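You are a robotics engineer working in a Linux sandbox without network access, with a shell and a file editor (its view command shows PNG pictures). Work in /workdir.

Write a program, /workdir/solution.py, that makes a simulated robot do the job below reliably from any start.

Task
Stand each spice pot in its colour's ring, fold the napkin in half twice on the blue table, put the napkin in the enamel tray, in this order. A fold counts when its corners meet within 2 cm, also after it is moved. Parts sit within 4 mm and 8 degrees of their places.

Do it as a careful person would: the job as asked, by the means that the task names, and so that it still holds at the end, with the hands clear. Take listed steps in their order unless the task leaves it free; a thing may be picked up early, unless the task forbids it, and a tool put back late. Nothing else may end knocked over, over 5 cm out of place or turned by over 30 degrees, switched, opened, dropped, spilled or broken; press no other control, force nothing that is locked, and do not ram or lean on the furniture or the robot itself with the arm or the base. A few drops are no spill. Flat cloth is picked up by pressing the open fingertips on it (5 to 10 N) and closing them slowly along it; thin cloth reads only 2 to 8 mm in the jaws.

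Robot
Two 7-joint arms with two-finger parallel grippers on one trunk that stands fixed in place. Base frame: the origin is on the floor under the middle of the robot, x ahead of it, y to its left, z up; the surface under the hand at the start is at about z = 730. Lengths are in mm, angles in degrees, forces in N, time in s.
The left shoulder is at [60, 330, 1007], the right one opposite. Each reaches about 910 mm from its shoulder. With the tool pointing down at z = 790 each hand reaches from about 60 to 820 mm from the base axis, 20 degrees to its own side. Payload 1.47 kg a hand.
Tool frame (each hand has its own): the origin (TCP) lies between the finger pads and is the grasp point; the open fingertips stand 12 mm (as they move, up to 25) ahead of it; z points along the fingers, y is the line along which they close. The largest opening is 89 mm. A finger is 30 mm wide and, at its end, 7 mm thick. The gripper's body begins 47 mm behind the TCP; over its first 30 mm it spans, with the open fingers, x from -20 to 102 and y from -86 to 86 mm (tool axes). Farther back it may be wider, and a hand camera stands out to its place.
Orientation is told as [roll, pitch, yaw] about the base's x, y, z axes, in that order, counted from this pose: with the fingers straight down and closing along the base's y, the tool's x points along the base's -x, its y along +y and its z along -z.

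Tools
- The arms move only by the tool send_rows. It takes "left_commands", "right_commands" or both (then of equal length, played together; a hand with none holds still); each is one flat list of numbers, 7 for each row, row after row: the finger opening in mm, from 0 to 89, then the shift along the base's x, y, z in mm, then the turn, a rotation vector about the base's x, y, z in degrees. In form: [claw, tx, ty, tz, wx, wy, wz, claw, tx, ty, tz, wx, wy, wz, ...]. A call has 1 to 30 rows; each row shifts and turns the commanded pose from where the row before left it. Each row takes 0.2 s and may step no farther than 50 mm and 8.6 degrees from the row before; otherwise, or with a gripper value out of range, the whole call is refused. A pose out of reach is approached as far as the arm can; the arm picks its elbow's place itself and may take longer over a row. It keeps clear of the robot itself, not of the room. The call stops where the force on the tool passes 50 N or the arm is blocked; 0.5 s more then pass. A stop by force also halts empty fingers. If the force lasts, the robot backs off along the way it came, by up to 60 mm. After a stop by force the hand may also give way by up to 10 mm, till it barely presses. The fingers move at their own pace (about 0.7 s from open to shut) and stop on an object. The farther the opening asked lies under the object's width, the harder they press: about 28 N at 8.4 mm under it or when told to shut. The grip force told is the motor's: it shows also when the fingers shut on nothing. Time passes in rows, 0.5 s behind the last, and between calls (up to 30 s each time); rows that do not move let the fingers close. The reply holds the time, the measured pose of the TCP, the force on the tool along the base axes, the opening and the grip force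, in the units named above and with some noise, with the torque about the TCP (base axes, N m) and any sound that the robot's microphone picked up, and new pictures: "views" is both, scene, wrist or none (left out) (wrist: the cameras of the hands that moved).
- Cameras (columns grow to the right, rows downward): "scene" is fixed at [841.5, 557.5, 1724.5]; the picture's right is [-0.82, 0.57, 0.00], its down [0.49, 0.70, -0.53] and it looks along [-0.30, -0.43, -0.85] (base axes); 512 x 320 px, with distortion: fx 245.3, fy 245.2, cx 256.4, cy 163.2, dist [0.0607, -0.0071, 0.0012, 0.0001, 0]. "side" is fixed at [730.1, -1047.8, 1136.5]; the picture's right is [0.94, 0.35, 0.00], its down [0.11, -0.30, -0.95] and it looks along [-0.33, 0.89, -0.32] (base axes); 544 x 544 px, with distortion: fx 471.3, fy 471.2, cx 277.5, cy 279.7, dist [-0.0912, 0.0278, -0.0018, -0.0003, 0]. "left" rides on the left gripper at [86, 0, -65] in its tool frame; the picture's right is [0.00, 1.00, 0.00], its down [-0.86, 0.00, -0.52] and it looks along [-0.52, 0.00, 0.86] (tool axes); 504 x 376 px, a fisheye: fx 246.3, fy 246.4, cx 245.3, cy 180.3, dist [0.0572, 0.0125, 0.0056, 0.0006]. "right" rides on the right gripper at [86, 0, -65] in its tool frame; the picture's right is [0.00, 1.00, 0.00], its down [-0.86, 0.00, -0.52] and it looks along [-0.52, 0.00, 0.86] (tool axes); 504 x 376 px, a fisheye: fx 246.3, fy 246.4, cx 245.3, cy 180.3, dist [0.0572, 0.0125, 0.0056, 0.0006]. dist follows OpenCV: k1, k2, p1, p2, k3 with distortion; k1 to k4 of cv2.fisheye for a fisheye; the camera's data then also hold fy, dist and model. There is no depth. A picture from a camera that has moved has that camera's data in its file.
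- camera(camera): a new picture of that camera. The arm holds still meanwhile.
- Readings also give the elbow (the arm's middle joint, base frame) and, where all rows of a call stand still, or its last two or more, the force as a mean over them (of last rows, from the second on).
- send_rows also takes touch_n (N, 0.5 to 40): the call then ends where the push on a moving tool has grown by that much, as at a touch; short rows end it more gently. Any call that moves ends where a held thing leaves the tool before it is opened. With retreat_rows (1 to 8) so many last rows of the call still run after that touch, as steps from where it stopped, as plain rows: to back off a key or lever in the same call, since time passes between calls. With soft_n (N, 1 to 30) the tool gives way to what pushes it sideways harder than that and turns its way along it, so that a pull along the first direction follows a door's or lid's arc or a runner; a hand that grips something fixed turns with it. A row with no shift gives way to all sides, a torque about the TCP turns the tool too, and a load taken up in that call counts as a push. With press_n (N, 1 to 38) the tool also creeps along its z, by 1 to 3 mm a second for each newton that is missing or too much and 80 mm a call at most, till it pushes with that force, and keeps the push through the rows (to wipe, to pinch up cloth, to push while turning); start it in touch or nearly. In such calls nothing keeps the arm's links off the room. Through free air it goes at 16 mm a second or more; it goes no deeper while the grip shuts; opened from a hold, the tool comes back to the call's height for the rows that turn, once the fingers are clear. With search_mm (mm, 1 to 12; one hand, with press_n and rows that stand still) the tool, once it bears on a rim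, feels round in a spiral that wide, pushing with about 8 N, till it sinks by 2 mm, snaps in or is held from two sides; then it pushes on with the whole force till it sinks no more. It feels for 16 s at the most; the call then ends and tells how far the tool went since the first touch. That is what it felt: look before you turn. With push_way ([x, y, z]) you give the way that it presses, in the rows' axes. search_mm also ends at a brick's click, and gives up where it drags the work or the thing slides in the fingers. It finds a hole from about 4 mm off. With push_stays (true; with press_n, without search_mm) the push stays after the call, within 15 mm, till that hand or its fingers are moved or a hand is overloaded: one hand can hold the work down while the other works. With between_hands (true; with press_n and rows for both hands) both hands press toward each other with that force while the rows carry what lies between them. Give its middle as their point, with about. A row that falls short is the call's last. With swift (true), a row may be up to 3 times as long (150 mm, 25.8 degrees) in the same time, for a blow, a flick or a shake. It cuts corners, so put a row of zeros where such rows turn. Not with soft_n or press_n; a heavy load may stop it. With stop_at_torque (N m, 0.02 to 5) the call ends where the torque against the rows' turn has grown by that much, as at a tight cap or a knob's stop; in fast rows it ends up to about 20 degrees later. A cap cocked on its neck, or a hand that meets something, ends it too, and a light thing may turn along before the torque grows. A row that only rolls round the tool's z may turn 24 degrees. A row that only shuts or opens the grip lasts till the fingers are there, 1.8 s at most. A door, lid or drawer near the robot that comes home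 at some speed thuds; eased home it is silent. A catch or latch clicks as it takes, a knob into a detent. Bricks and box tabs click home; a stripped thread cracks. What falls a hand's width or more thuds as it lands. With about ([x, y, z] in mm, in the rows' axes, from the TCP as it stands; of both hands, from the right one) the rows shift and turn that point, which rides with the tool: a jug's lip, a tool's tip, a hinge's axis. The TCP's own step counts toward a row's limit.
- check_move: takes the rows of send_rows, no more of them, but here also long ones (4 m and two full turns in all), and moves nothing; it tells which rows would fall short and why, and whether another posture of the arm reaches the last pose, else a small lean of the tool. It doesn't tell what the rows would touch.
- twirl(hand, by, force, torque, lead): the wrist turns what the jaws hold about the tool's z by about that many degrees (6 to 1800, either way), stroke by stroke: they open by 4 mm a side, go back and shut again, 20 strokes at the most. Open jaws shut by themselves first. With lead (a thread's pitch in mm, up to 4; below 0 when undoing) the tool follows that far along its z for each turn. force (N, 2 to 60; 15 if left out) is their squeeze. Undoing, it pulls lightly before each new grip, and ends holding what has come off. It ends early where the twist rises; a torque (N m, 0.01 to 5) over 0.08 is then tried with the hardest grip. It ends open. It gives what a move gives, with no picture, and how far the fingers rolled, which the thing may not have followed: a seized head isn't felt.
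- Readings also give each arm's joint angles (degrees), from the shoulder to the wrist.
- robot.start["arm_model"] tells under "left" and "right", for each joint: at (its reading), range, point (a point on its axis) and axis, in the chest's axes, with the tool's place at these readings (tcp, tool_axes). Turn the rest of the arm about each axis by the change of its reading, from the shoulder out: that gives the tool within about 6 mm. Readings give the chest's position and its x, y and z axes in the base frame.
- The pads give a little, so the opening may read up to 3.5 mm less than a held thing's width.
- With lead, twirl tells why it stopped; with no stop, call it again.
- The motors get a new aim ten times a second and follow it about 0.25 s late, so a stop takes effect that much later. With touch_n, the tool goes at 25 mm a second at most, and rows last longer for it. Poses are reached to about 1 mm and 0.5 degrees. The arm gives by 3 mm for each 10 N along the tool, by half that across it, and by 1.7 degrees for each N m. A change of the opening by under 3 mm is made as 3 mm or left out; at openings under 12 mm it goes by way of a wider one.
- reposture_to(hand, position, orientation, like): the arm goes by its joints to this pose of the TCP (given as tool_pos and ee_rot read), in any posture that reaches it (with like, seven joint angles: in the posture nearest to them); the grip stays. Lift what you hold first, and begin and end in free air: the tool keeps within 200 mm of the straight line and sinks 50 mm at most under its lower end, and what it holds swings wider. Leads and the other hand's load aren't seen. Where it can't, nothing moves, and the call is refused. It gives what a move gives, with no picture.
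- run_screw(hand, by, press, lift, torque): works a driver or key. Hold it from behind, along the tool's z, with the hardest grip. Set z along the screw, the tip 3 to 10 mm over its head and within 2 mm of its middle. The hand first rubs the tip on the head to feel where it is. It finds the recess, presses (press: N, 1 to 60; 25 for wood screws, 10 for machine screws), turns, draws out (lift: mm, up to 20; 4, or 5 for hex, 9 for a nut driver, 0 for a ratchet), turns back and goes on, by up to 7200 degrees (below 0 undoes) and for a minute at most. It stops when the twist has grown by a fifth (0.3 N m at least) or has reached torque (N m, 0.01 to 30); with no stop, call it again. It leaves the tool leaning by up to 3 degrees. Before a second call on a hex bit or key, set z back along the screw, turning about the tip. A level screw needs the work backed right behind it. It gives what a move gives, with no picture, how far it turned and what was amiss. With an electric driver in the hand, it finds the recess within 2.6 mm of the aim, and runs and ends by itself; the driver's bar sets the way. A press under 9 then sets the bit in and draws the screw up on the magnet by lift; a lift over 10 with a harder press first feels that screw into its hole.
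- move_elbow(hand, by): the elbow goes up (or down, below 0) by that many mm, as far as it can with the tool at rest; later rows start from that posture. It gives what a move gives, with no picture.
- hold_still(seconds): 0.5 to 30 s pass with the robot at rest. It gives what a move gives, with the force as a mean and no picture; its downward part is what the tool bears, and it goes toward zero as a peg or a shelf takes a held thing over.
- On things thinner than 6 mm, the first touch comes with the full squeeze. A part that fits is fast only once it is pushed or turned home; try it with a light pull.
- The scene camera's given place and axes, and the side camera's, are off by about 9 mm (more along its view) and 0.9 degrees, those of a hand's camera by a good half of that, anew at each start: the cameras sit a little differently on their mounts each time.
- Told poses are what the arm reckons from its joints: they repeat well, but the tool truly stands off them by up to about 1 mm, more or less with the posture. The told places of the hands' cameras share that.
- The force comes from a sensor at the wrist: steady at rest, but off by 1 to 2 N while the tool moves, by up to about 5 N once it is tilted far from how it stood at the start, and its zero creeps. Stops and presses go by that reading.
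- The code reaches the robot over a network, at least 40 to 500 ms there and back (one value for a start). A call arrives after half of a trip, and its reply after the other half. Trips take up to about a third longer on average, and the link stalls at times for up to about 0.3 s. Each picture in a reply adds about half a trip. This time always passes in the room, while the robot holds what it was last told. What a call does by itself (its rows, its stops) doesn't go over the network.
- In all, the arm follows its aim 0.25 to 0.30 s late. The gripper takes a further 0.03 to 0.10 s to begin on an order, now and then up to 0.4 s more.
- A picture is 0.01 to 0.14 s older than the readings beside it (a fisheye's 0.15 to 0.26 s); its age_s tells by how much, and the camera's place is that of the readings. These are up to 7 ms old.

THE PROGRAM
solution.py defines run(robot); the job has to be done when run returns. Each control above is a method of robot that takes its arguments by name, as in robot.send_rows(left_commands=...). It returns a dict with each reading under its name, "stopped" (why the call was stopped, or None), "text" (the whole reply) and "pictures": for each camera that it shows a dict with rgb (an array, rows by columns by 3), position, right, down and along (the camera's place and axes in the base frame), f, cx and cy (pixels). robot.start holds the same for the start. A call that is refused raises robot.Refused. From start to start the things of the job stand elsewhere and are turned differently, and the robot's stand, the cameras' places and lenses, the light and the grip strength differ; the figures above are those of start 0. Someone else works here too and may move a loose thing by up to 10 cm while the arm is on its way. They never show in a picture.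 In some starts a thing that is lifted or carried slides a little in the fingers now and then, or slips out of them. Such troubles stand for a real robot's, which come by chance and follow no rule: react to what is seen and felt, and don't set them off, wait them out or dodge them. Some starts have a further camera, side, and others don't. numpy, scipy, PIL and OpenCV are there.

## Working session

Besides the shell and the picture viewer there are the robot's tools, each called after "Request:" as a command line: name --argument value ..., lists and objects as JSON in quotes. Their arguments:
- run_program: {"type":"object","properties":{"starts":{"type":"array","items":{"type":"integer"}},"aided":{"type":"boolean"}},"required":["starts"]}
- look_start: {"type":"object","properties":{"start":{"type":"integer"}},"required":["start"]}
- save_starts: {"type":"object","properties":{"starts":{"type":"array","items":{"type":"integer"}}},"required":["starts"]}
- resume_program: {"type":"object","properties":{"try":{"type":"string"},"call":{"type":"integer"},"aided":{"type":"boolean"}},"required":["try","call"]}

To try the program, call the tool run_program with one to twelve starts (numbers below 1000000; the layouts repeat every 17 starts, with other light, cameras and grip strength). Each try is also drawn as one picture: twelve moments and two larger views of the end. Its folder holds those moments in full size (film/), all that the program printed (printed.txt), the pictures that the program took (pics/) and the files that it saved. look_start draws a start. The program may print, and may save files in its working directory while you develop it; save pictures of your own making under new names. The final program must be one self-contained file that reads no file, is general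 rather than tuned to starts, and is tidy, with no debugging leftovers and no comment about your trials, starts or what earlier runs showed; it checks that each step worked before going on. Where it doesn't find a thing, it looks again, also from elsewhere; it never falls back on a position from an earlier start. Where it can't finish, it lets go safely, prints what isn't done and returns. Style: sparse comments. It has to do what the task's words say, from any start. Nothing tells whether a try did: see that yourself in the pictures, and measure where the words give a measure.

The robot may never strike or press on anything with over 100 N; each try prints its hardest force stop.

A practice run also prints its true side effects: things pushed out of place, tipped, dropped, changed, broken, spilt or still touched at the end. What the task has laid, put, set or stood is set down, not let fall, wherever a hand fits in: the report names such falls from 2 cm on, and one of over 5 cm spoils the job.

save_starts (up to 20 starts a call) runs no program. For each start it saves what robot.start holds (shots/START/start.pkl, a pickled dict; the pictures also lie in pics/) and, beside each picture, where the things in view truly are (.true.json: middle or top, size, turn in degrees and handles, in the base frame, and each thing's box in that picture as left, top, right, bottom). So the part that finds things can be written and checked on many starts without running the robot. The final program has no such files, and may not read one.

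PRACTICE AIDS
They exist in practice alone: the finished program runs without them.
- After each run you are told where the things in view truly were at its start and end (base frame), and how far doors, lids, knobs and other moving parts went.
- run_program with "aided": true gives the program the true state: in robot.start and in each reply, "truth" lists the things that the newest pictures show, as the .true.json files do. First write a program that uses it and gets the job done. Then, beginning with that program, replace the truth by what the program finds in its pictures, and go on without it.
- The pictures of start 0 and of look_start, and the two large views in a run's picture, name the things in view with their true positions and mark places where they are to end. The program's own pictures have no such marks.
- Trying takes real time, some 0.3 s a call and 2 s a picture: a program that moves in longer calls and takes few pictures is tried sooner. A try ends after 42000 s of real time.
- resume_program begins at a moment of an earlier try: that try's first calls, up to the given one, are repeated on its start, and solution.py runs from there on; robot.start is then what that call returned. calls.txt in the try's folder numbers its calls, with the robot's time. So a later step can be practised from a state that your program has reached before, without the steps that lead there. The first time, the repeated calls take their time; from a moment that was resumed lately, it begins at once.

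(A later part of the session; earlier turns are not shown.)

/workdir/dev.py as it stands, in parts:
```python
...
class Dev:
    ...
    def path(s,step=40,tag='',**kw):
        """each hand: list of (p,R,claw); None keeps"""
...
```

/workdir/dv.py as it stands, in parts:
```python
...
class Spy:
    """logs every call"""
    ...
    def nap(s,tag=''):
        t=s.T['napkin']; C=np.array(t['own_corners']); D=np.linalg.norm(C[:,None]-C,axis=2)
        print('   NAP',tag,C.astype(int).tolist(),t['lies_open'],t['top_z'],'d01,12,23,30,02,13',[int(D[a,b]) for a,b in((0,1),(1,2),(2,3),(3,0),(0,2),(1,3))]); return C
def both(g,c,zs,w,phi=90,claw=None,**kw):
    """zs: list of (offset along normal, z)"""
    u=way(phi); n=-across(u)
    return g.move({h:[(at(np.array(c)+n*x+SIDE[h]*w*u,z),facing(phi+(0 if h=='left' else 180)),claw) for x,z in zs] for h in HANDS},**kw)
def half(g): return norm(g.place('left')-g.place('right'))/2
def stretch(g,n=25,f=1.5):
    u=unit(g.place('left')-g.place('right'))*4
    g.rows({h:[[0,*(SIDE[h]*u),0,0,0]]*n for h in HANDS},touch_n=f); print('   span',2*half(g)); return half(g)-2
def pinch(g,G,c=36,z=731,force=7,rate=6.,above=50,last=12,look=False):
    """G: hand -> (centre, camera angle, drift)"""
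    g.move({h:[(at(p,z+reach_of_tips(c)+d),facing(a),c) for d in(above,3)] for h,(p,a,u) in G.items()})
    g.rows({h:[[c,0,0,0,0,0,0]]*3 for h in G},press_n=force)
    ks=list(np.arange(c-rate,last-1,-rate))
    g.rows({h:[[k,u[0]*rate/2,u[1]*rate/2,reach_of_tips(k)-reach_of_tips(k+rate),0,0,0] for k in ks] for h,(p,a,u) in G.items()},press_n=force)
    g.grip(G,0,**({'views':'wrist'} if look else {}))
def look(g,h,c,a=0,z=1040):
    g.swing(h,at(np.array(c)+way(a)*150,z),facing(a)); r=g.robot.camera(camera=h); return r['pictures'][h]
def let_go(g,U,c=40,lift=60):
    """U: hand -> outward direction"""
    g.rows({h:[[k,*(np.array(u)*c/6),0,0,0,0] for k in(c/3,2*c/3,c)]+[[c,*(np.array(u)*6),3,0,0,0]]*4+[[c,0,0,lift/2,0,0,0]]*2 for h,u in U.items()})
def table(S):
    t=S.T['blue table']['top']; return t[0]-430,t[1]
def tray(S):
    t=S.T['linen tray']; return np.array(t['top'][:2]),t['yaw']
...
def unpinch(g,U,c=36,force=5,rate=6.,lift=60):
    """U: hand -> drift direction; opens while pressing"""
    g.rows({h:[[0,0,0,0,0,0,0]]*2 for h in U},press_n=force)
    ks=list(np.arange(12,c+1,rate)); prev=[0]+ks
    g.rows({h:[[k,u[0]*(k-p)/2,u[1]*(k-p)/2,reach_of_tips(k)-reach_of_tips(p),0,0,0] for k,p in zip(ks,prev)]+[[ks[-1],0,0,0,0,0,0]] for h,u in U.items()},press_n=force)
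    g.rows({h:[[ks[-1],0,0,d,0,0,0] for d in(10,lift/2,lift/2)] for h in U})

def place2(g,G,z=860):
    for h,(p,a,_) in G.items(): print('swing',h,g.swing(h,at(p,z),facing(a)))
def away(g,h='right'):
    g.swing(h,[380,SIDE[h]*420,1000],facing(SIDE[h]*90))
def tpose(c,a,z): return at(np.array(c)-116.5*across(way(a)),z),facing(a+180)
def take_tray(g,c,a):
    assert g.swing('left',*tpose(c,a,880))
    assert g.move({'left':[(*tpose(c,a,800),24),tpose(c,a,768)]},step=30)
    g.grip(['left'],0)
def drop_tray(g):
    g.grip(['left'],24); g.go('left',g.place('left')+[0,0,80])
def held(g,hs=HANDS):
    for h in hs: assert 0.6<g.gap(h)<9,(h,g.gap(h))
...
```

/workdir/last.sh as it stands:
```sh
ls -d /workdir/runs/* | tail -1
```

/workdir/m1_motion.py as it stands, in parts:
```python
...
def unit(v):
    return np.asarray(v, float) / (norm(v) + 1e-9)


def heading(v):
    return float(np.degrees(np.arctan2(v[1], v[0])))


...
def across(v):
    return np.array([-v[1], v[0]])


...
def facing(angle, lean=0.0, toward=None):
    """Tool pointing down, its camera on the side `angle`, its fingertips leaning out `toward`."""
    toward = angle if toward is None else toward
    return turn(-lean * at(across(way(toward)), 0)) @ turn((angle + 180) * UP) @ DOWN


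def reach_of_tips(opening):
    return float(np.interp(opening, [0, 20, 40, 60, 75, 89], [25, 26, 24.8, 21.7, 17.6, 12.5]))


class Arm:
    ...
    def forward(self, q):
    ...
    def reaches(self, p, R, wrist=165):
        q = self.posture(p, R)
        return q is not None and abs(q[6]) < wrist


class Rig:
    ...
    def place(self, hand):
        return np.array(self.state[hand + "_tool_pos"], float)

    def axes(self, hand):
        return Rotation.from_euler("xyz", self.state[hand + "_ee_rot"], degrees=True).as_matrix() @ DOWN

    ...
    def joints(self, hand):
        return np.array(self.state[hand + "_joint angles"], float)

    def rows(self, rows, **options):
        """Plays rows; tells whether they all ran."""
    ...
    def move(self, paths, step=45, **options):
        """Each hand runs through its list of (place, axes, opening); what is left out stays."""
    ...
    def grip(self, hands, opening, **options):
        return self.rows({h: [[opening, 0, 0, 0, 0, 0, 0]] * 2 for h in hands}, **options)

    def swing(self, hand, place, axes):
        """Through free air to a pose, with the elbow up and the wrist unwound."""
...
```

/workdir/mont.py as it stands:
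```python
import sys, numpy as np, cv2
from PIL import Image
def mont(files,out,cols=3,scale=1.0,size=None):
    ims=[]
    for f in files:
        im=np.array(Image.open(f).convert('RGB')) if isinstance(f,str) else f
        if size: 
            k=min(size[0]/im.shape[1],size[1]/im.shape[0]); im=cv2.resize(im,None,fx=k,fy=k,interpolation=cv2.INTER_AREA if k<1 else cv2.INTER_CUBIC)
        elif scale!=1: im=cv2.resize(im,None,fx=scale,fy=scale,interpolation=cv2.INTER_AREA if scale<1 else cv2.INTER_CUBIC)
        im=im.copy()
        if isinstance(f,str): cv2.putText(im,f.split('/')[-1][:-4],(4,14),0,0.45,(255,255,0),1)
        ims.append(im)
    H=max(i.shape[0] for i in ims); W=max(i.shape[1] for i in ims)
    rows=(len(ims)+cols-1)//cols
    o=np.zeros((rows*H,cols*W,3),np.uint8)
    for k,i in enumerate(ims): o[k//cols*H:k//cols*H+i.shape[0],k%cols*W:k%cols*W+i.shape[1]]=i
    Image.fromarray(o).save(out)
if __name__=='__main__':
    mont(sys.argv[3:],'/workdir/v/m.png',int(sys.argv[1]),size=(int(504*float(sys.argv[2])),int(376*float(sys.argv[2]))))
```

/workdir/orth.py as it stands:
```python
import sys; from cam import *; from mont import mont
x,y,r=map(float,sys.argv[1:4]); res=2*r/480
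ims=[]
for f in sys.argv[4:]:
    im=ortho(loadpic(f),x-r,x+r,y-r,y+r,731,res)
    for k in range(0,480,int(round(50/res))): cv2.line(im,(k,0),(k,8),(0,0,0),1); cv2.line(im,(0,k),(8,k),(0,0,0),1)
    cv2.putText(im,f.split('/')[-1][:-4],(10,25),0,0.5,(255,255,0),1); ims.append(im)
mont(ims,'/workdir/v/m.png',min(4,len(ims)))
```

```bash
cd /workdir; for R in $(ls -d runs/* | tail -2); do echo $R; tail -n +7 $R/log.txt | cut -c1-200; done; python3 mont.py 4 0.95 $(for R in $(ls -d runs/* | tail -2); do ls $R/pics/*.png | tail -2; done)
```

```text
runs/031_start5
   NAP  [[460, 498, 735], [231, 518, 735], [232, 318, 735], [446, 296, 735]] 0.45 783.0 d01,12,23,30,02,13 [229, 200, 215, 202, 290, 309]
6 repo  4s t21  |r [264 338 860] y90 F[0 0 0] gap88.9 g0 q[ 73  56   0  49   0  74 163]
swing right True
7 send  3s t22  |r [266 338 764] y90 F[0 0 0] gap36.1 g0
8 send press_n=7 5s t23  |r [266 339 761] y90 F[ 0 -1  6] gap36.1 g0
9 send press_n=7 9s t26  |r [265 340 761] y90 F[-1  0  7] gap11.2 g2
10 send  25s t31  |r [266 340 761] y90 F[0 0 8] gap2.4 g6
11 send  4s t32  |r [266 337 804] y90 F[0 0 0] gap2.0 g5
12 send  9s t35  |l [346 643 769] y180 F[0 0 0] gap2.9 g25
13 send  7s t37  |l [345 644 769] y180 F[0 0 0] gap24.0 g0
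14 send  4s t38  |l [345 644 849] y180 F[0 0 0] gap24.0 g0
   NAP  [[447, 640, 735], [231, 557, 735], [261, 294, 802], [442, 421, 735]] 0.46 813.0 d01,12,23,30,02,13 [231, 273, 231, 219, 398, 251]
15 send  10s t41  |l [264 538 849] y-90 F[0 0 0] gap24.0 g0
16 send  5s t43  |l [263 537 763] y-90 F[0 0 0] gap36.1 g0
17 send press_n=7 5s t44  |l [265 538 760] y-90 F[-1 -1 10] gap36.3 g1
18 send press_n=7 24s t51  |l [264 538 761] y-90 F[-1  0  9] gap11.2 g0
19 send  24s t57  |l [264 538 760] y-90 F[0 0 3] gap2.4 g11
20 send  4s t58  |l [264 537 808] y-90 F[0 0 0] gap2.4 g11
   NAP  [[447, 640, 735], [260, 557, 766], [260, 294, 802], [442, 421, 735]] 0.45 814.0 d01,12,23,30,02,13 [206, 265, 231, 219, 398, 229]
21 send  8s t60  |l [324 527 949] y-90 F[ 0 -1  0] gap2.4 g11 |r [324 268 951] y90 F[0 1 0] gap2.0 g5
22 send  6s t62  |l [ 461  255 1120] y-90 F[ 0  0 -1] gap2.4 g11 |r [ 460  -15 1120] y90 F[-1  1  0] gap2.0 g5
23 send  6s t64  |l [ 510  195 1130] y-90 F[0 0 0] gap2.4 g11 |r [ 509  -75 1130] y90 F[0 0 0] gap2.0 g4
   NAP  [[515, 242, 850], [505, 212, 1088], [502, -114, 1094], [506, -75, 816]] 0.11 1135.0 d01,12,23,30,02,13 [240, 326, 280, 318, 431, 395]
24 send touch_n=1.5 3s t65 stopped in row 3 (left hand): the force on the tool changed  |l [ 510  200 1129] y-90 F[ 0 -2  0] gap2.4 g11 |r [ 510  -79 1130] y90 F[0 1 0] gap2.0 g5
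   span 279.0005197127776
   NAP  [[540, 243, 851], [505, 216, 1087], [503, -110, 1084], [519, -70, 813]] 0.09 1134.0 d01,12,23,30,02,13 [240, 326, 274, 315, 424, 396]
25 send  14s t70  |l [287 197 763] y-90 F[0 0 0] gap2.4 g11 |r [285 -77 763] y90 F[ 0 -1  5] gap2.9 g7
True
   NAP  [[429, 259, 738], [288, 203, 731], [274, -112, 731], [531, -64, 731]] 0.63 775.0 d01,12,23,30,02,13 [151, 315, 261, 338, 402, 361]
26 send press_n=5 4s t71  |l [287 197 759] y-90 F[0 0 1] gap2.4 g11 |r [285 -77 763] y90 F[ 0 -1  4] gap2.9 g7
27 send press_n=5 5s t72  |l [271 194 761] y-90 F[0 0 0] gap35.6 g0 |r [268 -78 762] y90 F[0 0 0] gap36.1 g0
28 send  2s t74  |l [269 197 830] y-90 F[0 0 0] gap36.1 g0 |r [268 -78 831] y90 F[0 0 0] gap36.1 g0
   NAP  [[429, 259, 738], [286, 194, 731], [261, -113, 731], [531, -64, 731]] 0.67 775.0 d01,12,23,30,02,13 [157, 308, 274, 338, 408, 355]
29 repo  1s t77  |r [ 380 -421 1000] y90 F[0 0 0] gap36.1 g0 q[-16 -28   0 138   0  70  74]
30 send  1s t79  |l [268 196 829] y-90 F[0 0 0] gap88.4 g0
31 repo  1s t82  |l [ 580   60 1080] y180 F[0 0 0] gap88.4 g0 q[27 24  1 66  0 90 28]
   NAP  [[429, 259, 738], [286, 194, 731], [261, -113, 731], [531, -64, 731]] 0.67 775.0 d01,12,23,30,02,13 [157, 308, 274, 338, 408, 355]
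runs/031_start9
   NAP  [[459, 500, 735], [231, 520, 735], [232, 318, 735], [448, 298, 735]] 0.44 783.0 d01,12,23,30,02,13 [228, 202, 216, 202, 290, 310]
6 repo  6s t20  |r [266 337 860] y90 F[0 0 0] gap88.9 g0 q[ 73  56  -1  50   0  74 162]
swing right True
7 send  5s t22  |r [264 339 764] y90 F[0 0 0] gap36.3 g0
8 send press_n=7 5s t23  |r [265 340 760] y90 F[ 0 -1  6] gap36.3 g0
9 send press_n=7 7s t25  |r [266 341 760] y90 F[0 0 7] gap10.3 g1
10 send  29s t31  |r [266 341 760] y90 F[1 0 6] gap2.9 g5
11 send  6s t32  |r [264 339 803] y90 F[ 0  0 -1] gap2.4 g5
12 send  11s t34  |l [346 643 769] y-180 F[0 0 0] gap2.9 g26
13 send  10s t36  |l [345 644 769] y-180 F[0 0 0] gap24.0 g0
14 send  4s t37  |l [345 644 848] y-180 F[0 0 0] gap24.0 g0
   NAP  [[439, 643, 735], [232, 559, 735], [262, 302, 807], [441, 436, 735]] 0.43 815.0 d01,12,23,30,02,13 [223, 268, 234, 207, 390, 242]
15 send  11s t40  |l [266 540 850] y-90 F[ 0 -1 -1] gap24.0 g0
16 send  5s t42  |l [265 539 763] y-90 F[0 0 0] gap36.1 g0
17 send press_n=7 5s t43  |l [266 539 760] y-90 F[ 0 -1  5] gap36.1 g0
18 send press_n=7 8s t45  |l [266 539 761] y-90 F[0 0 5] gap9.9 g1
19 send  26s t51  |l [265 539 760] y-90 F[0 0 5] gap2.0 g6
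20 send  5s t52  |l [265 539 809] y-90 F[0 0 0] gap2.0 g5
   NAP  [[434, 643, 735], [249, 536, 735], [262, 302, 807], [441, 436, 735]] 0.41 815.0 d01,12,23,30,02,13 [213, 245, 234, 207, 388, 216]
21 send  7s t54  |l [325 528 950] y-90 F[ 0 -1  0] gap2.0 g5 |r [324 268 950] y90 F[0 1 0] gap2.4 g4
22 send  6s t56  |l [ 459  384 1120] y-90 F[ 0 -2  0] gap2.0 g6 |r [ 460  115 1120] y90 F[0 2 0] gap2.4 g4
23 send  4s t57  |l [ 510  324 1130] y-90 F[ 0 -2 -1] gap2.0 g5 |r [ 509   54 1131] y90 F[0 2 0] gap2.4 g4
   NAP  [[543, 315, 867], [491, 316, 1037], [521, 21, 1130], [560, 95, 823]] 0.19 1137.0 d01,12,23,30,02,13 [177, 310, 318, 225, 395, 315]
24 send touch_n=1.5 4s t58 stopped in row 3 (left hand): the force on the tool changed  |l [ 510  325 1129] y-90 F[ 0 -2  0] gap2.0 g6 |r [ 510   52 1129] y90 F[0 3 0] gap2.4 g4
   span 273.2001647144452
   NAP  [[507, 358, 866], [484, 314, 1038], [524, 19, 1126], [524, 94, 819]] 0.14 1132.0 d01,12,23,30,02,13 [179, 310, 316, 268, 427, 312]
25 send  4s t59  |l [ 547  325 1123] y-90 F[ 0 -3 -1] gap2.0 g5 |r [ 539   52 1123] y90 F[ 0  3 -1] gap2.4 g4
     > right hand out of reach, approached as far as the arm can: row 1 (row 1: the arm is stretched; short by 8.0 mm and 0.0 degrees)
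False
   NAP  [[567, 350, 859], [528, 315, 1030], [553, 19, 1121], [578, 95, 813]] 0.17 1126.0 d01,12,23,30,02,13 [178, 310, 318, 259, 422, 313]
26 send press_n=5 4s t60  |l [ 548  325 1119] y-90 F[ 0 -2  0] gap2.0 g6 |r [ 539   52 1121] y90 F[0 3 0] gap2.4 g4
27 send press_n=5 4s t62  |l [ 529  326 1110] y-90 F[0 0 0] gap36.1 g0 |r [ 522   52 1111] y90 F[0 0 0] gap35.6 g0
28 send  1s t63  |l [ 528  325 1151] y-90 F[0 0 0] gap36.1 g0 |r [ 520   50 1146] y90 F[0 0 0] gap35.6 g0
     > right hand out of reach, approached as far as the arm can: row 2 (row 2: the arm is stretched; short by 6.0 mm and 0.0 degrees)
   NAP  [[578, 343, 731], [487, 186, 731], [566, -79, 733], [560, 34, 730]] 0.32 773.0 d01,12,23,30,02,13 [181, 276, 113, 309, 422, 168]
29 repo  2s t66  |r [ 380 -420 1000] y90 F[0 0 0] gap35.6 g0 q[-16 -28   0 138   0  70  74]
30 send  1s t68  |l [ 529  326 1150] y-90 F[0 0 0] gap88.0 g0
31 repo  1s t70  |l [ 580  190 1080] y180 F[0 0 0] gap88.0 g0 q[15 13  0 83  0 85 15]
   NAP  [[578, 343, 731], [487, 186, 731], [566, -79, 733], [560, 34, 730]] 0.32 773.0 d01,12,23,30,02,13 [181, 276, 113, 309, 422, 168]
```

View /workdir/v/m.png

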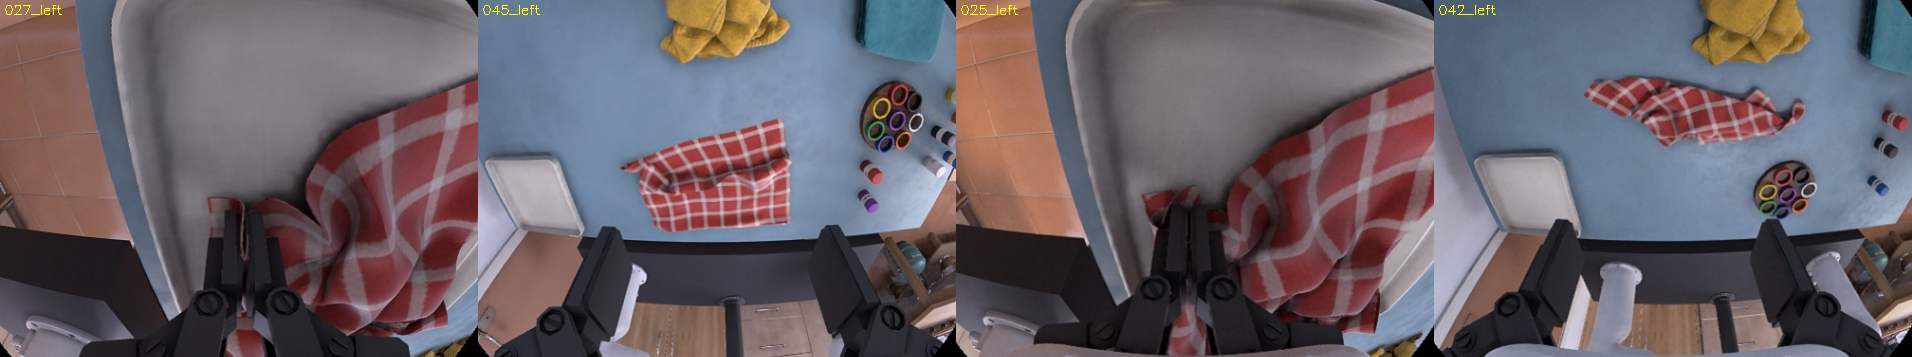

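```bash
cd /workdir; cat > solution.py <<'E'
import sys; sys.path.insert(0,'/workdir')
from dv import *
def run(robot):
    S=Spy(robot); g=Rig(S); xn,cy=table(S); c,a=tray(S)
    k={484:0,681:1,673:2,521:3}[int(c[0])]
    away(g); P=np.array([xn+500,cy+470]); yaw=[-90,-135,-90,-180][k]
    take_tray(g,c,a)
    assert g.move({'left':[tpose([c[0],(c[1]+P[1])/2],a,768.5),tpose(P,yaw,768.5)]},step=25); drop_tray(g)
    c,a=tray(S); u=way(a); v=across(u); C=S.nap()[:,:2]; print((C-c)@np.array([u,v]).T)
    p,b,z=[(c+90*u-82*v,a+180,830),(c+84*u+0*v,a+90,830),(c+90*u-82*v,a+180,900),(c+84*u+88*v,a+90,830)][k]
    g.go('left',at(p,860),facing(b))
    pinch(g,{'left':(p,b,v*0)},c=30,z=735); S.nap(); held(g,['left'])
    e=np.array([xn+90,cy+60]); d=unit(e-p)
    assert g.move({'left':[(at(p+20*d,z),),(at(e-80*d,z),),(at(e,760),)]},step=35); S.nap()
    let_go(g,{'left':d},c=30)
    g.grip(['left'],88)
    look(g,'left',[xn+220,cy+200],60,1080); S.nap()
E
```

```text
(no output)
```

Request:
run_program --starts '[1,5,0,13]' --aided true

```text
start 1: the program ran to its end; ended at 42 s after 17 calls; force stops 0; side effects: none; picture: runs/032_start1/film.png
truly, at the start (base frame, mm): spice stand middle [430.0, -190.0, 743.0], turned -162.0 degrees; salt pot middle [369.0, -513.0, 758.0], turned 169.0 degrees; pepper pot middle [512.0, -602.0, 758.0], turned 67.0 degrees; chilli pot middle [677.0, -535.0, 758.0], turned 113.0 degrees; turmeric pot middle [590.0, -491.0, 758.0], turned 59.0 degrees; coriander pot middle [648.0, -642.0, 758.0], turned 180.0 degrees; cumin pot middle [545.0, -371.0, 758.0], turned -108.0 degrees; ginger pot middle [601.0, -375.0, 758.0], turned 157.0 degrees; cloves pot middle [387.0, -441.0, 758.0], turned -31.0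 degrees; napkin middle [481.0, 248.0, 749.0], its own corners [[373.0, 306.0, 735.0], [423.0, 103.0, 735.0], [582.0, 163.0, 735.0], [532.0, 378.0, 735.0]], 39% lying open; blue table top [640.0, -55.0, 730.0], turned -90.0 degrees; linen tray top [484.0, 248.0, 734.0], turned -69.0 degrees; folded teal t-shirt middle [778.0, -362.0, 761.0], turned -89.0 degrees; folded teal t-shirt middle [789.0, -369.0, 740.0], turned -91.0 degrees; enamel tray middle [484.0, 248.0, 742.0], turned -69.0 degrees; yellow t-shirt middle [730.0, -47.0, 763.0], its own corners (two of the hem, then the upper outer ends) [[677.0, -126.0, 732.0], [657.0, 49.0, 735.0], [725.0, 20.0, 731.0], [733.0, -69.0, 731.0]], the middle of its top edge [747.0, 17.0, 732.0], 18% lying open
truly, at the end (base frame, mm): spice stand middle [430.0, -190.0, 743.0], turned -162.0 degrees; salt pot middle [369.0, -513.0, 758.0], turned 169.0 degrees; pepper pot middle [512.0, -602.0, 758.0], turned 67.0 degrees; chilli pot middle [677.0, -535.0, 758.0], turned 113.0 degrees; turmeric pot middle [590.0, -491.0, 758.0], turned 59.0 degrees; coriander pot middle [648.0, -642.0, 758.0], turned 180.0 degrees; cumin pot middle [545.0, -371.0, 758.0], turned -108.0 degrees; ginger pot middle [601.0, -375.0, 758.0], turned 157.0 degrees; cloves pot middle [387.0, -441.0, 758.0], turned -31.0 degrees; napkin middle [415.0, 143.0, 738.0], its own corners [[526.0, 156.0, 731.0], [283.0, -9.0, 731.0], [525.0, 145.0, 731.0], [494.0, 338.0, 731.0]], 47% lying open; blue table top [640.0, -55.0, 730.0], turned -90.0 degrees; linen tray top [710.0, 414.0, 734.0], turned -90.0 degrees; enamel tray middle [710.0, 414.0, 742.0], turned -90.0 degrees; inner sleeve middle [470.0, -765.0, 767.0], turned 0.0 degrees

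start 5: the program ran to its end; ended at 46 s after 17 calls; force stops 0; side effects: none; picture: runs/032_start5/film.png
truly, at the start (base frame, mm): spice stand middle [548.0, -306.0, 743.0], turned -89.0 degrees; salt pot middle [447.0, -472.0, 758.0], turned 93.0 degrees; pepper pot middle [526.0, -462.0, 758.0], turned -37.0 degrees; chilli pot middle [431.0, -278.0, 758.0], turned -115.0 degrees; turmeric pot middle [618.0, -467.0, 758.0], turned 65.0 degrees; coriander pot middle [743.0, -465.0, 758.0], turned -32.0 degrees; cumin pot middle [463.0, -546.0, 758.0], turned -77.0 degrees; ginger pot middle [567.0, -519.0, 758.0], turned -179.0 degrees; cloves pot middle [350.0, -302.0, 758.0], turned 116.0 degrees; napkin middle [679.0, 411.0, 749.0], its own corners [[565.0, 458.0, 735.0], [634.0, 261.0, 735.0], [787.0, 335.0, 735.0], [718.0, 545.0, 735.0]], 39% lying open; blue table top [640.0, 45.0, 730.0], turned -90.0 degrees; linen tray top [681.0, 411.0, 734.0], turned -64.0 degrees; folded teal t-shirt middle [778.0, -262.0, 761.0], turned -89.0 degrees; folded teal t-shirt middle [789.0, -269.0, 740.0], turned -91.0 degrees
truly, at the end (base frame, mm): spice stand middle [548.0, -306.0, 743.0], turned -89.0 degrees; salt pot middle [447.0, -472.0, 758.0], turned 93.0 degrees; pepper pot middle [526.0, -462.0, 758.0], turned -37.0 degrees; chilli pot middle [431.0, -278.0, 758.0], turned -115.0 degrees; turmeric pot middle [618.0, -467.0, 758.0], turned 65.0 degrees; coriander pot middle [743.0, -465.0, 758.0], turned -32.0 degrees; cumin pot middle [463.0, -546.0, 758.0], turned -77.0 degrees; ginger pot middle [567.0, -519.0, 758.0], turned -179.0 degrees; cloves pot middle [350.0, -302.0, 758.0], turned 116.0 degrees; napkin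 middle [384.0, 208.0, 737.0], its own corners [[427.0, 412.0, 740.0], [376.0, 179.0, 731.0], [407.0, 157.0, 731.0], [542.0, 216.0, 731.0]], 57% lying open; blue table top [640.0, 45.0, 730.0], turned -90.0 degrees; linen tray top [710.0, 513.0, 734.0], turned -135.0 degrees; inner sleeve middle [470.0, -665.0, 767.0], turned 0.0 degrees; outer sleeve middle [580.0, -695.0, 764.0], turned 0.0 degrees; enamel tray middle [710.0, 513.0, 742.0], turned -135.0 degrees; flame spreader middle [455.0, -760.0, 743.0], turned 0.0 degrees

start 0: the program ran to its end; ended at 44 s after 17 calls; force stops 0; side effects: none; picture: runs/032_start0/film.png
truly, at the start (base frame, mm): spice stand middle [447.0, -171.0, 743.0], turned -123.0 degrees; salt pot middle [770.0, -473.0, 758.0], turned 158.0 degrees; pepper pot middle [609.0, -325.0, 758.0], turned -73.0 degrees; chilli pot middle [518.0, -535.0, 758.0], turned -17.0 degrees; turmeric pot middle [613.0, -380.0, 758.0], turned -84.0 degrees; coriander pot middle [519.0, -387.0, 758.0], turned -47.0 degrees; cumin pot middle [634.0, -497.0, 758.0], turned -143.0 degrees; ginger pot middle [623.0, -446.0, 758.0], turned 89.0 degrees; cloves pot middle [365.0, -483.0, 758.0], turned 134.0 degrees; napkin middle [670.0, 318.0, 749.0], its own corners [[560.0, 372.0, 735.0], [618.0, 172.0, 735.0], [775.0, 237.0, 735.0], [717.0, 450.0, 735.0]], 39% lying open; blue table top [640.0, -5.0, 730.0], turned -90.0 degrees; linen tray top [673.0, 318.0, 734.0], turned -67.0 degrees; yellow t-shirt middle [730.0, 3.0, 763.0], its own corners (two of the hem, then the upper outer ends) [[677.0, -76.0, 732.0], [657.0, 99.0, 735.0], [725.0, 70.0, 731.0], [733.0, -19.0, 731.0]], the middle of its top edge [747.0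, 67.0, 732.0], 18% lying open; enamel tray middle [673.0, 318.0, 742.0], turned -67.0 degrees
truly, at the end (base frame, mm): spice stand middle [447.0, -171.0, 743.0], turned -123.0 degrees; salt pot middle [770.0, -473.0, 758.0], turned 158.0 degrees; pepper pot middle [609.0, -325.0, 758.0], turned -73.0 degrees; chilli pot middle [518.0, -535.0, 758.0], turned -17.0 degrees; turmeric pot middle [613.0, -380.0, 758.0], turned -84.0 degrees; coriander pot middle [519.0, -387.0, 758.0], turned -47.0 degrees; cumin pot middle [634.0, -497.0, 758.0], turned -143.0 degrees; ginger pot middle [623.0, -446.0, 758.0], turned 89.0 degrees; cloves pot middle [365.0, -483.0, 758.0], turned 134.0 degrees; napkin middle [436.0, 191.0, 740.0], its own corners [[411.0, 306.0, 737.0], [279.0, 30.0, 738.0], [530.0, 199.0, 731.0], [548.0, 364.0, 731.0]], 43% lying open; blue table top [640.0, -5.0, 730.0], turned -90.0 degrees; linen tray top [710.0, 465.0, 734.0], turned -90.0 degrees; inner sleeve middle [470.0, -715.0, 767.0], turned 0.0 degrees; enamel tray middle [710.0, 465.0, 742.0], turned -90.0 degrees; outer sleeve middle [580.0, -745.0, 764.0], turned 0.0 degrees

start 13: the program crashed; ended at 16 s after 5 calls; force stops 0; side effects: linen tray is still touched; picture: runs/032_start13/film.png
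truly, at the start (base frame, mm): spice stand middle [417.0, -263.0, 743.0], turned -81.0 degrees; salt pot middle [539.0, -377.0, 758.0], turned 176.0 degrees; pepper pot middle [856.0, -465.0, 758.0], turned 2.0 degrees; chilli pot middle [788.0, -598.0, 758.0], turned 139.0 degrees; turmeric pot middle [568.0, -492.0, 758.0], turned 66.0 degrees; coriander pot middle [636.0, -505.0, 758.0], turned 23.0 degrees; cumin pot middle [630.0, -433.0, 758.0], turned 44.0 degrees; ginger pot middle [567.0, -432.0, 758.0], turned -78.0 degrees; cloves pot middle [570.0, -147.0, 758.0], turned -159.0 degrees; napkin middle [519.0, 296.0, 749.0], its own corners [[436.0, 386.0, 735.0], [416.0, 179.0, 735.0], [586.0, 182.0, 735.0], [610.0, 402.0, 735.0]], 39% lying open; blue table top [690.0, -5.0, 730.0], turned -90.0 degrees; linen tray top [521.0, 295.0, 734.0], turned -88.0 degrees; enamel tray middle [521.0, 295.0, 742.0], turned -88.0 degrees; inner sleeve middle [520.0, -715.0, 767.0], turned 0.0 degrees; flame spreader middle [505.0, -810.0, 743.0], turned 0.0 degrees; yellow t-shirt middle [780.0, 3.0, 763.0], its own corners (two of the hem, then the upper outer ends) [[727.0, -76.0, 732.0], [707.0, 99.0, 735.0], [775.0, 70.0, 731.0], [783.0, -19.0, 731.0]], the middle of its top edge [797.0, 67.0, 732.0], 18% lying open
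truly, at the end (base frame, mm): spice stand middle [417.0, -263.0, 743.0], turned -81.0 degrees; salt pot middle [539.0, -377.0, 758.0], turned 176.0 degrees; pepper pot middle [856.0, -465.0, 758.0], turned 2.0 degrees; chilli pot middle [788.0, -598.0, 758.0], turned 139.0 degrees; turmeric pot middle [568.0, -492.0, 758.0], turned 66.0 degrees; coriander pot middle [636.0, -505.0, 758.0], turned 23.0 degrees; cumin pot middle [630.0, -433.0, 758.0], turned 44.0 degrees; ginger pot middle [567.0, -432.0, 758.0], turned -78.0 degrees; cloves pot middle [570.0, -147.0, 758.0], turned -159.0 degrees; napkin middle [754.0, 454.0, 749.0], its own corners [[856.0, 556.0, 735.0], [630.0, 559.0, 735.0], [642.0, 373.0, 735.0], [861.0, 352.0, 735.0]], 45% lying open; blue table top [690.0, -5.0, 730.0], turned -90.0 degrees; linen tray top [751.0, 455.0, 734.0], turned -176.0 degrees; enamel tray middle [751.0, 455.0, 742.0], turned -176.0 degrees; inner sleeve middle [520.0, -715.0, 767.0], turned 0.0 degrees
Traceback (most recent call last):
  File "solution.py", line 8, in run
    assert g.move({'left':[tpose([c[0],(c[1]+P[1])/2],a,768.5),tpose(P,yaw,768.5)]},step=25); drop_tray(g)
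           ~~~~~~^^^^^^^^^^^^^^^^^^^^^^^^^^^^^^^^^^^^^^^^^^^^^^^^^^^^^^^^^^^^^^^^^^^^^^^^^^^
AssertionError
```

```bash
cd /workdir; for R in $(ls -d runs/* | tail -4); do echo $R; grep -v "^[0-9]* \(send\|repo\) .*t[0-9]*  |" $R/log.txt | cut -c1-200; done; python3 orth.py 480 200 280 $(for R in $(ls -d runs/* | tail -4); do ls $R/pics/*.png | tail -1; done)
```

```text
runs/032_start0
   NAP  [[620, 573, 735], [598, 352, 735], [780, 350, 735], [817, 568, 735]] 0.43 784.0 d01,12,23,30,02,13 [222, 182, 221, 197, 274, 307]
[[-108.  -90.]
 [ 113. -112.]
 [ 115.   70.]
 [-103.  107.]]
   NAP  [[619, 573, 735], [602, 357, 735], [780, 350, 735], [816, 568, 735]] 0.42 784.0 d01,12,23,30,02,13 [216, 178, 220, 197, 275, 300]
   NAP  [[415, 309, 737], [290, 38, 731], [530, 199, 731], [554, 365, 731]] 0.42 767.0 d01,12,23,30,02,13 [298, 289, 167, 149, 159, 420]
   NAP  [[411, 306, 737], [279, 30, 738], [530, 199, 731], [548, 364, 731]] 0.43 767.0 d01,12,23,30,02,13 [305, 302, 165, 148, 160, 428]
runs/032_start1
   NAP  [[615, 528, 735], [598, 301, 735], [787, 300, 735], [820, 518, 735]] 0.45 783.0 d01,12,23,30,02,13 [227, 189, 220, 205, 285, 310]
[[-114.  -95.]
 [ 113. -112.]
 [ 114.   77.]
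 [-104.  110.]]
   NAP  [[614, 528, 735], [596, 309, 735], [787, 300, 735], [820, 518, 735]] 0.45 784.0 d01,12,23,30,02,13 [219, 191, 220, 206, 286, 306]
   NAP  [[531, 159, 731], [294, 1, 730], [530, 148, 731], [506, 342, 731]] 0.47 764.0 d01,12,23,30,02,13 [284, 278, 195, 184, 11, 401]
   NAP  [[526, 156, 731], [283, -9, 731], [525, 145, 731], [494, 338, 731]] 0.47 764.0 d01,12,23,30,02,13 [293, 286, 195, 184, 11, 406]
runs/032_start13
     > left hand out of reach, approached as far as the arm can: row 21 (row 21: the arm is stretched; short by 20.0 mm and 4.0 degrees)
runs/032_start5
   NAP  [[724, 660, 735], [551, 514, 735], [684, 377, 735], [861, 507, 735]] 0.45 783.0 d01,12,23,30,02,13 [226, 190, 219, 205, 285, 310]
[[-113.8  -94. ]
 [ 111.7 -113.1]
 [ 114.6   77.8]
 [-102.5  111. ]]
   NAP  [[724, 660, 735], [551, 513, 735], [684, 377, 735], [861, 507, 735]] 0.44 784.0 d01,12,23,30,02,13 [227, 190, 219, 205, 285, 310]
   NAP  [[444, 429, 739], [393, 196, 731], [424, 171, 731], [559, 229, 731]] 0.56 773.0 d01,12,23,30,02,13 [238, 39, 146, 230, 258, 169]
   NAP  [[427, 412, 740], [376, 179, 731], [407, 157, 731], [542, 216, 731]] 0.57 772.0 d01,12,23,30,02,13 [238, 38, 147, 227, 255, 170]
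```

View /workdir/v/m.png

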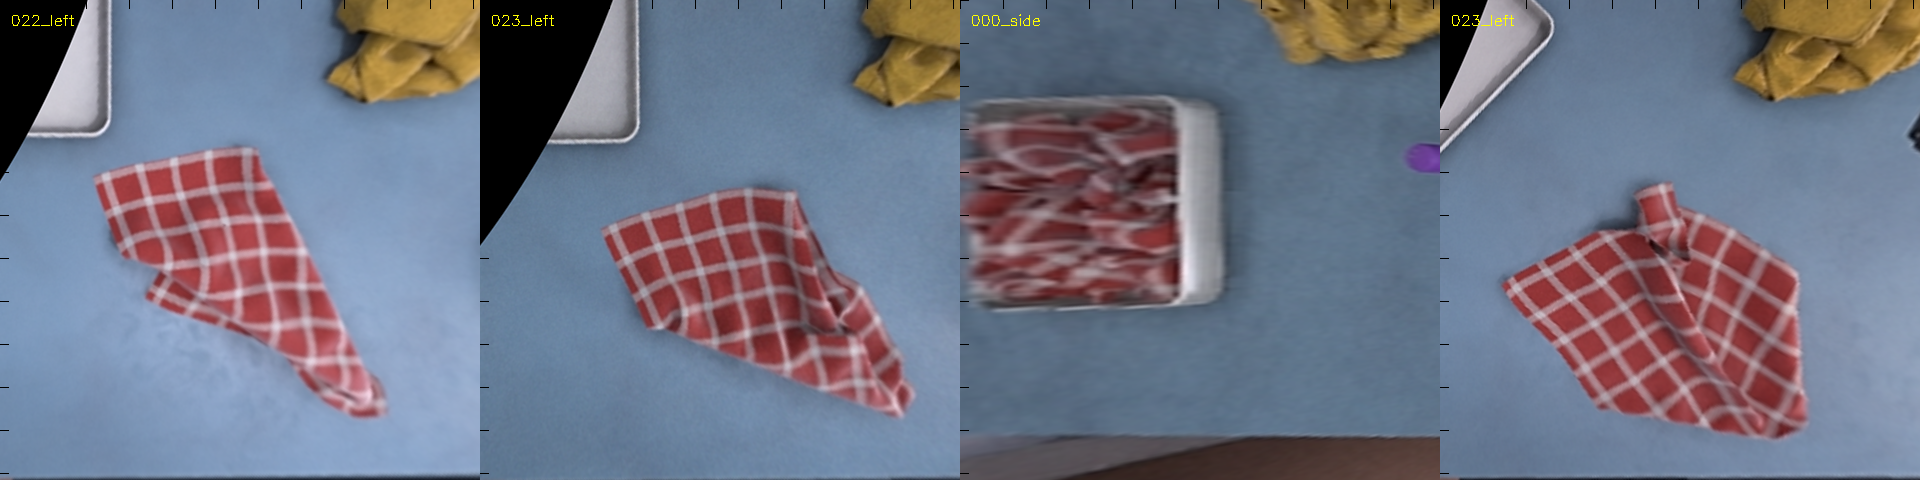

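```bash
cd /workdir; cat > solution.py <<'E'
import sys,re; sys.path.insert(0,'/workdir')
from dv import *
def run(robot):
    S=Spy(robot); g=Rig(S)
    away(g)
    def probe(h,p,q,R):
        p0=g.place(h); v=Rotation.from_matrix(R@g.axes(h).T).as_rotvec(degrees=True); n=24; d=(np.array(q)-p)/n
        r=robot.check_move(**{h+'_commands':[0,*(np.array(p)-p0),*v]+[0,*d,0,0,0]*n})
        m=re.search(r'rows? (\d+)',r['text']); 
        if not m: return 'ok'
        k=int(m.group(1)); return str(np.round(np.array(p)+d*(k-2))[0])+' '+('B' if 'body' in r['text'] else 'S' if 'stretch' in r['text'] else r['text'][:150])
    g.swing('left',[400,250,950],facing(90))
    for lean in(0,15):
      for z in(760,900,1060):
        print('L near',lean,z,[(y,probe('left',np.array([340,y,z]),[100,y,z],facing(90,lean,180))) for y in(100,150,200,250,300,350,400)])
    away(g,'left'); g.swing('right',[400,-100,950],facing(-90))
    for z in(760,1060):
        print('R near',z,[(y,probe('right',np.array([340,y,z]),[100,y,z],facing(-90))) for y in(-200,-100,0,100)])
    for z in(760,900,1060):
        print('R far',z,[(y,probe('right',np.array([540,y,z]),[780,y,z],facing(-90)),max(x for x in range(400,800,5) if g.arm['right'].reaches(np.array([x,y,z]),facing(-90)))) for y in(-200,0,100)])
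    a=g.arm['right']; print(a.points,a.range,a.forward(g.joints('right'))[2]-g.place('right'))
E
```

```text
(no output)
```

Request:
run_program --starts '[9]'

```text
start 9: the program ran to its end; ended at 22 s after 63 calls; force stops 0; side effects: none; picture: runs/033_start9/film.png
truly, at the start (base frame, mm): spice stand middle [365.0, -83.0, 743.0], turned -75.0 degrees; salt pot middle [629.0, -449.0, 758.0], turned 20.0 degrees; pepper pot middle [495.0, -322.0, 758.0], turned -151.0 degrees; chilli pot middle [564.0, -317.0, 758.0], turned -179.0 degrees; turmeric pot middle [564.0, -450.0, 758.0], turned -147.0 degrees; coriander pot middle [709.0, -468.0, 758.0], turned 117.0 degrees; cumin pot middle [386.0, -358.0, 758.0], turned 105.0 degrees; ginger pot middle [588.0, -542.0, 758.0], turned -155.0 degrees; cloves pot middle [785.0, -541.0, 758.0], turned -26.0 degrees; napkin middle [664.0, 390.0, 749.0], its own corners [[614.0, 502.0, 735.0], [529.0, 312.0, 735.0], [691.0, 260.0, 735.0], [785.0, 460.0, 735.0]], 39% lying open; blue table top [640.0, 45.0, 730.0], turned -90.0 degrees; linen tray top [666.0, 388.0, 734.0], turned -107.0 degrees; enamel tray middle [666.0, 388.0, 742.0], turned -107.0 degrees; yellow t-shirt middle [730.0, 53.0, 763.0], its own corners (two of the hem, then the upper outer ends) [[677.0, -26.0, 732.0], [657.0, 149.0, 735.0], [725.0, 120.0, 731.0], [733.0, 31.0, 731.0]], the middle of its top edge [747.0, 117.0, 732.0], 18% lying open; folded teal t-shirt middle [778.0, -262.0, 761.0], turned -89.0 degrees; folded teal t-shirt middle [789.0, -269.0, 740.0], turned -91.0 degrees
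truly, at the end (base frame, mm): spice stand middle [365.0, -83.0, 743.0], turned -75.0 degrees; salt pot middle [629.0, -449.0, 758.0], turned 20.0 degrees; pepper pot middle [495.0, -322.0, 758.0], turned -151.0 degrees; chilli pot middle [564.0, -317.0, 758.0], turned -179.0 degrees; turmeric pot middle [564.0, -450.0, 758.0], turned -147.0 degrees; coriander pot middle [709.0, -468.0, 758.0], turned 117.0 degrees; cumin pot middle [386.0, -358.0, 758.0], turned 105.0 degrees; ginger pot middle [588.0, -542.0, 758.0], turned -155.0 degrees; cloves pot middle [785.0, -541.0, 758.0], turned -26.0 degrees; napkin middle [664.0, 390.0, 749.0], its own corners [[614.0, 502.0, 735.0], [529.0, 312.0, 735.0], [691.0, 260.0, 735.0], [785.0, 460.0, 735.0]], 39% lying open; blue table top [640.0, 45.0, 730.0], turned -90.0 degrees; linen tray top [666.0, 388.0, 734.0], turned -107.0 degrees; enamel tray middle [666.0, 388.0, 742.0], turned -107.0 degrees; yellow t-shirt middle [730.0, 53.0, 763.0], its own corners (two of the hem, then the upper outer ends) [[677.0, -26.0, 732.0], [657.0, 149.0, 735.0], [725.0, 120.0, 731.0], [733.0, 31.0, 731.0]], the middle of its top edge [747.0, 117.0, 732.0], 18% lying open
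```

```bash
cd /workdir; R=$(./last.sh); cut -c1-400 $R/log.txt
```

```text
1 repo  3s t5  |r [ 379 -420 1000] y90 F[0 0 0] gap88.9 g0 q[-16 -28   0 138   0  70  74]
2 repo  3s t10  |l [400 250 950] y-90 F[0 0 0] gap88.9 g0 q[ 16 -22  -2 142  -1  60 104]
L near 0 760 [(100, 'ok'), (150, '160.0 B'), (200, '200.0 B'), (250, '220.0 left hand would fall short: row 14, 15, 16, 17, 18, 19, 20, 21, 22, 23, 24, 25 (row 14: joint 4 at its end (1 is at the shoulder); short by 10.0 mm an'), (300, '240.0 B'), (350, '240.0 left hand would fall short: row 12, 13, 14, 15, 16, 17, 18, 19, 20, 21, 22, 23, 24, 25 (row 12: joint 4 at its end (1 is at the shoulder); 
L near 0 900 [(100, 'ok'), (150, 'ok'), (200, '140.0 B'), (250, '150.0 B'), (300, '200.0 B'), (350, '210.0 B'), (400, '170.0 B')]
L near 0 1060 [(100, 'ok'), (150, 'ok'), (200, 'ok'), (250, 'ok'), (300, '160.0 B'), (350, '170.0 B'), (400, '110.0 B')]
L near 15 760 [(100, '130.0 B'), (150, '130.0 B'), (200, '130.0 left hand would fall short: row 23, 24, 25 (row 23: joint 4 at its end (1 is at the shoulder); short by 10.0 mm and 0.0 degrees; no clear posture reac'), (250, '160.0 B'), (300, '200.0 left hand would fall short: row 16, 17, 18, 19, 20, 21, 22, 23, 24, 25 (row 16: joint 4 at its end (1 is at the shoulder); short by 9.0 mm and 0.0 deg'
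L near 15 900 [(100, 'ok'), (150, 'ok'), (200, '120.0 B'), (250, '130.0 B'), (300, '180.0 B'), (350, '200.0 B'), (400, '150.0 B')]
L near 15 1060 [(100, 'ok'), (150, 'ok'), (200, 'ok'), (250, 'ok'), (300, 'ok'), (350, '120.0 B'), (400, 'ok')]
3 repo  1s t16  |l [ 380  420 1000] y-90 F[0 0 0] gap88.9 g0 q[-16 -28   0 138   0  70  74]
4 repo  2s t18  |r [ 400 -101  950] y90 F[0 0 0] gap88.9 g0 q[ 33 -10   1 131   0  59 124]
R near 760 [(-200, '200.0 B'), (-100, 'ok'), (0, 'ok'), (100, 'ok')]
R near 1060 [(-200, 'ok'), (-100, 'ok'), (0, 'ok'), (100, 'ok')]
R far 760 [(-200, '770.0 S', 770), (0, '700.0 S', 705), (100, '640.0 S', 640)]
R far 900 [(-200, '760.0 S', 755), (0, '690.0 S', 685), (100, '620.0 S', 625)]
R far 1060 [(-200, '700.0 S', 695), (0, '620.0 S', 620), (100, '550.0 S', 550)]
[[  59.9 -330.  1006.9]
 [  59.9 -330.  1006.9]
 [ 114.  -445.4 1270.7]
 [ 159.5 -419.3 1272.8]
 [ 446.1 -221.8 1225.8]
 [ 446.1 -221.8 1225.8]
 [ 504.  -172.5 1128.9]] [[-175.  175.]
 [-116.  118.]
 [-175.  175.]
 [  -3.  181.]
 [-175.  175.]
 [ -95.  178.]
 [-175.  175.]] [[-340.4 -229.    56.9]
 [-340.4 -229.    56.9]
 [-384.1 -257.8  345.2]
 [-341.3 -228.9  354.6]
 [ -63.7  -42.6  246.9]
 [ -63.7  -42.6  246.9]
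 [  -0.3   -0.2  150.2]]
```

```bash
cd /workdir; cat >> dv.py <<'E'
def tpose(c,a,z): return at(np.array(c)-116.5*way(a),z),facing(a+90)
def pinch(g,G,c=36,z=731,force=7,rate=6.,above=50,look=False):
    assert g.move({h:[(at(p,z+reach_of_tips(c)+d),facing(a),c) for d in(above,3)] for h,(p,a,u) in G.items()})
    g.rows({h:[[c,0,0,0,0,0,0]]*3 for h in G},press_n=force)
    ks=list(np.arange(c-rate,0,-rate))+[0]
    g.rows({h:[[k,u[0]*rate/2,u[1]*rate/2,reach_of_tips(k)-reach_of_tips(k+rate),0,0,0] for k in ks]+[[0,0,0,0,0,0,0]] for h,(p,a,u) in G.items()},press_n=force,**({'views':'wrist'} if look else {}))
def from_tray(S,g):
    xn,cy=table(S); c,a=tray(S); sy=S.T['spice stand']['centre'][1]
    x=xn+133; y=min(-330+np.sqrt(700**2-(x+60-60)**2)+90,cy+515)
    yc=max(sy+77+175,y-118-190); print('plan',y,yc)
    away(g); take_tray(g,c,a)
    assert g.move({'left':[tpose((c+[x+60,y])/2,(a-90)/2,768.5),tpose([x,y],-90,768.5)]},step=25); drop_tray(g)
    c,a=tray(S); C=S.nap()[:,:2]; u=way(a); v=across(u); print((C-c)@np.array([u,v]).T)
    G={'right':(c+90*u+min((C[2]-c)@v-24,83)*v,heading(u),u*0),'left':(c-84*u+min((C[3]-c)@v-24,83)*v,heading(-u),u*0)}
    place2(g,G); pinch(g,G,c=30,z=735,look=True); held(g,G)
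    m=(g.place('left')+g.place('right'))[:2]/2
    assert both(g,m,[(0,840)],half(g)); S.nap()
    assert both(g,m+[-60,-60],[(0,1000)],130)
    assert both(g,[xn+60,yc+60],[(0,1090)],135)
    assert both(g,[xn+10,yc],[(0,1080)],135); S.nap(); w=stretch(g,10); S.nap()
    return xn,yc,w
E
cat > solution.py <<'E'
import sys; sys.path.insert(0,'/workdir')
from dv import *
def run(robot):
    S=Spy(robot); g=Rig(S)
    xn,yc,w=from_tray(S,g)
    assert both(g,[xn,yc],[(-5,1060),(65,1030),(335,780),(350,760)],w); S.nap()
    unpinch(g,{h:np.array([1,0]) for h in HANDS},c=30); S.nap()
    away(g); g.grip(['left'],88)
    look(g,'left',[xn+220,yc],0,1080); S.nap()
E
```

```text
(no output)
```

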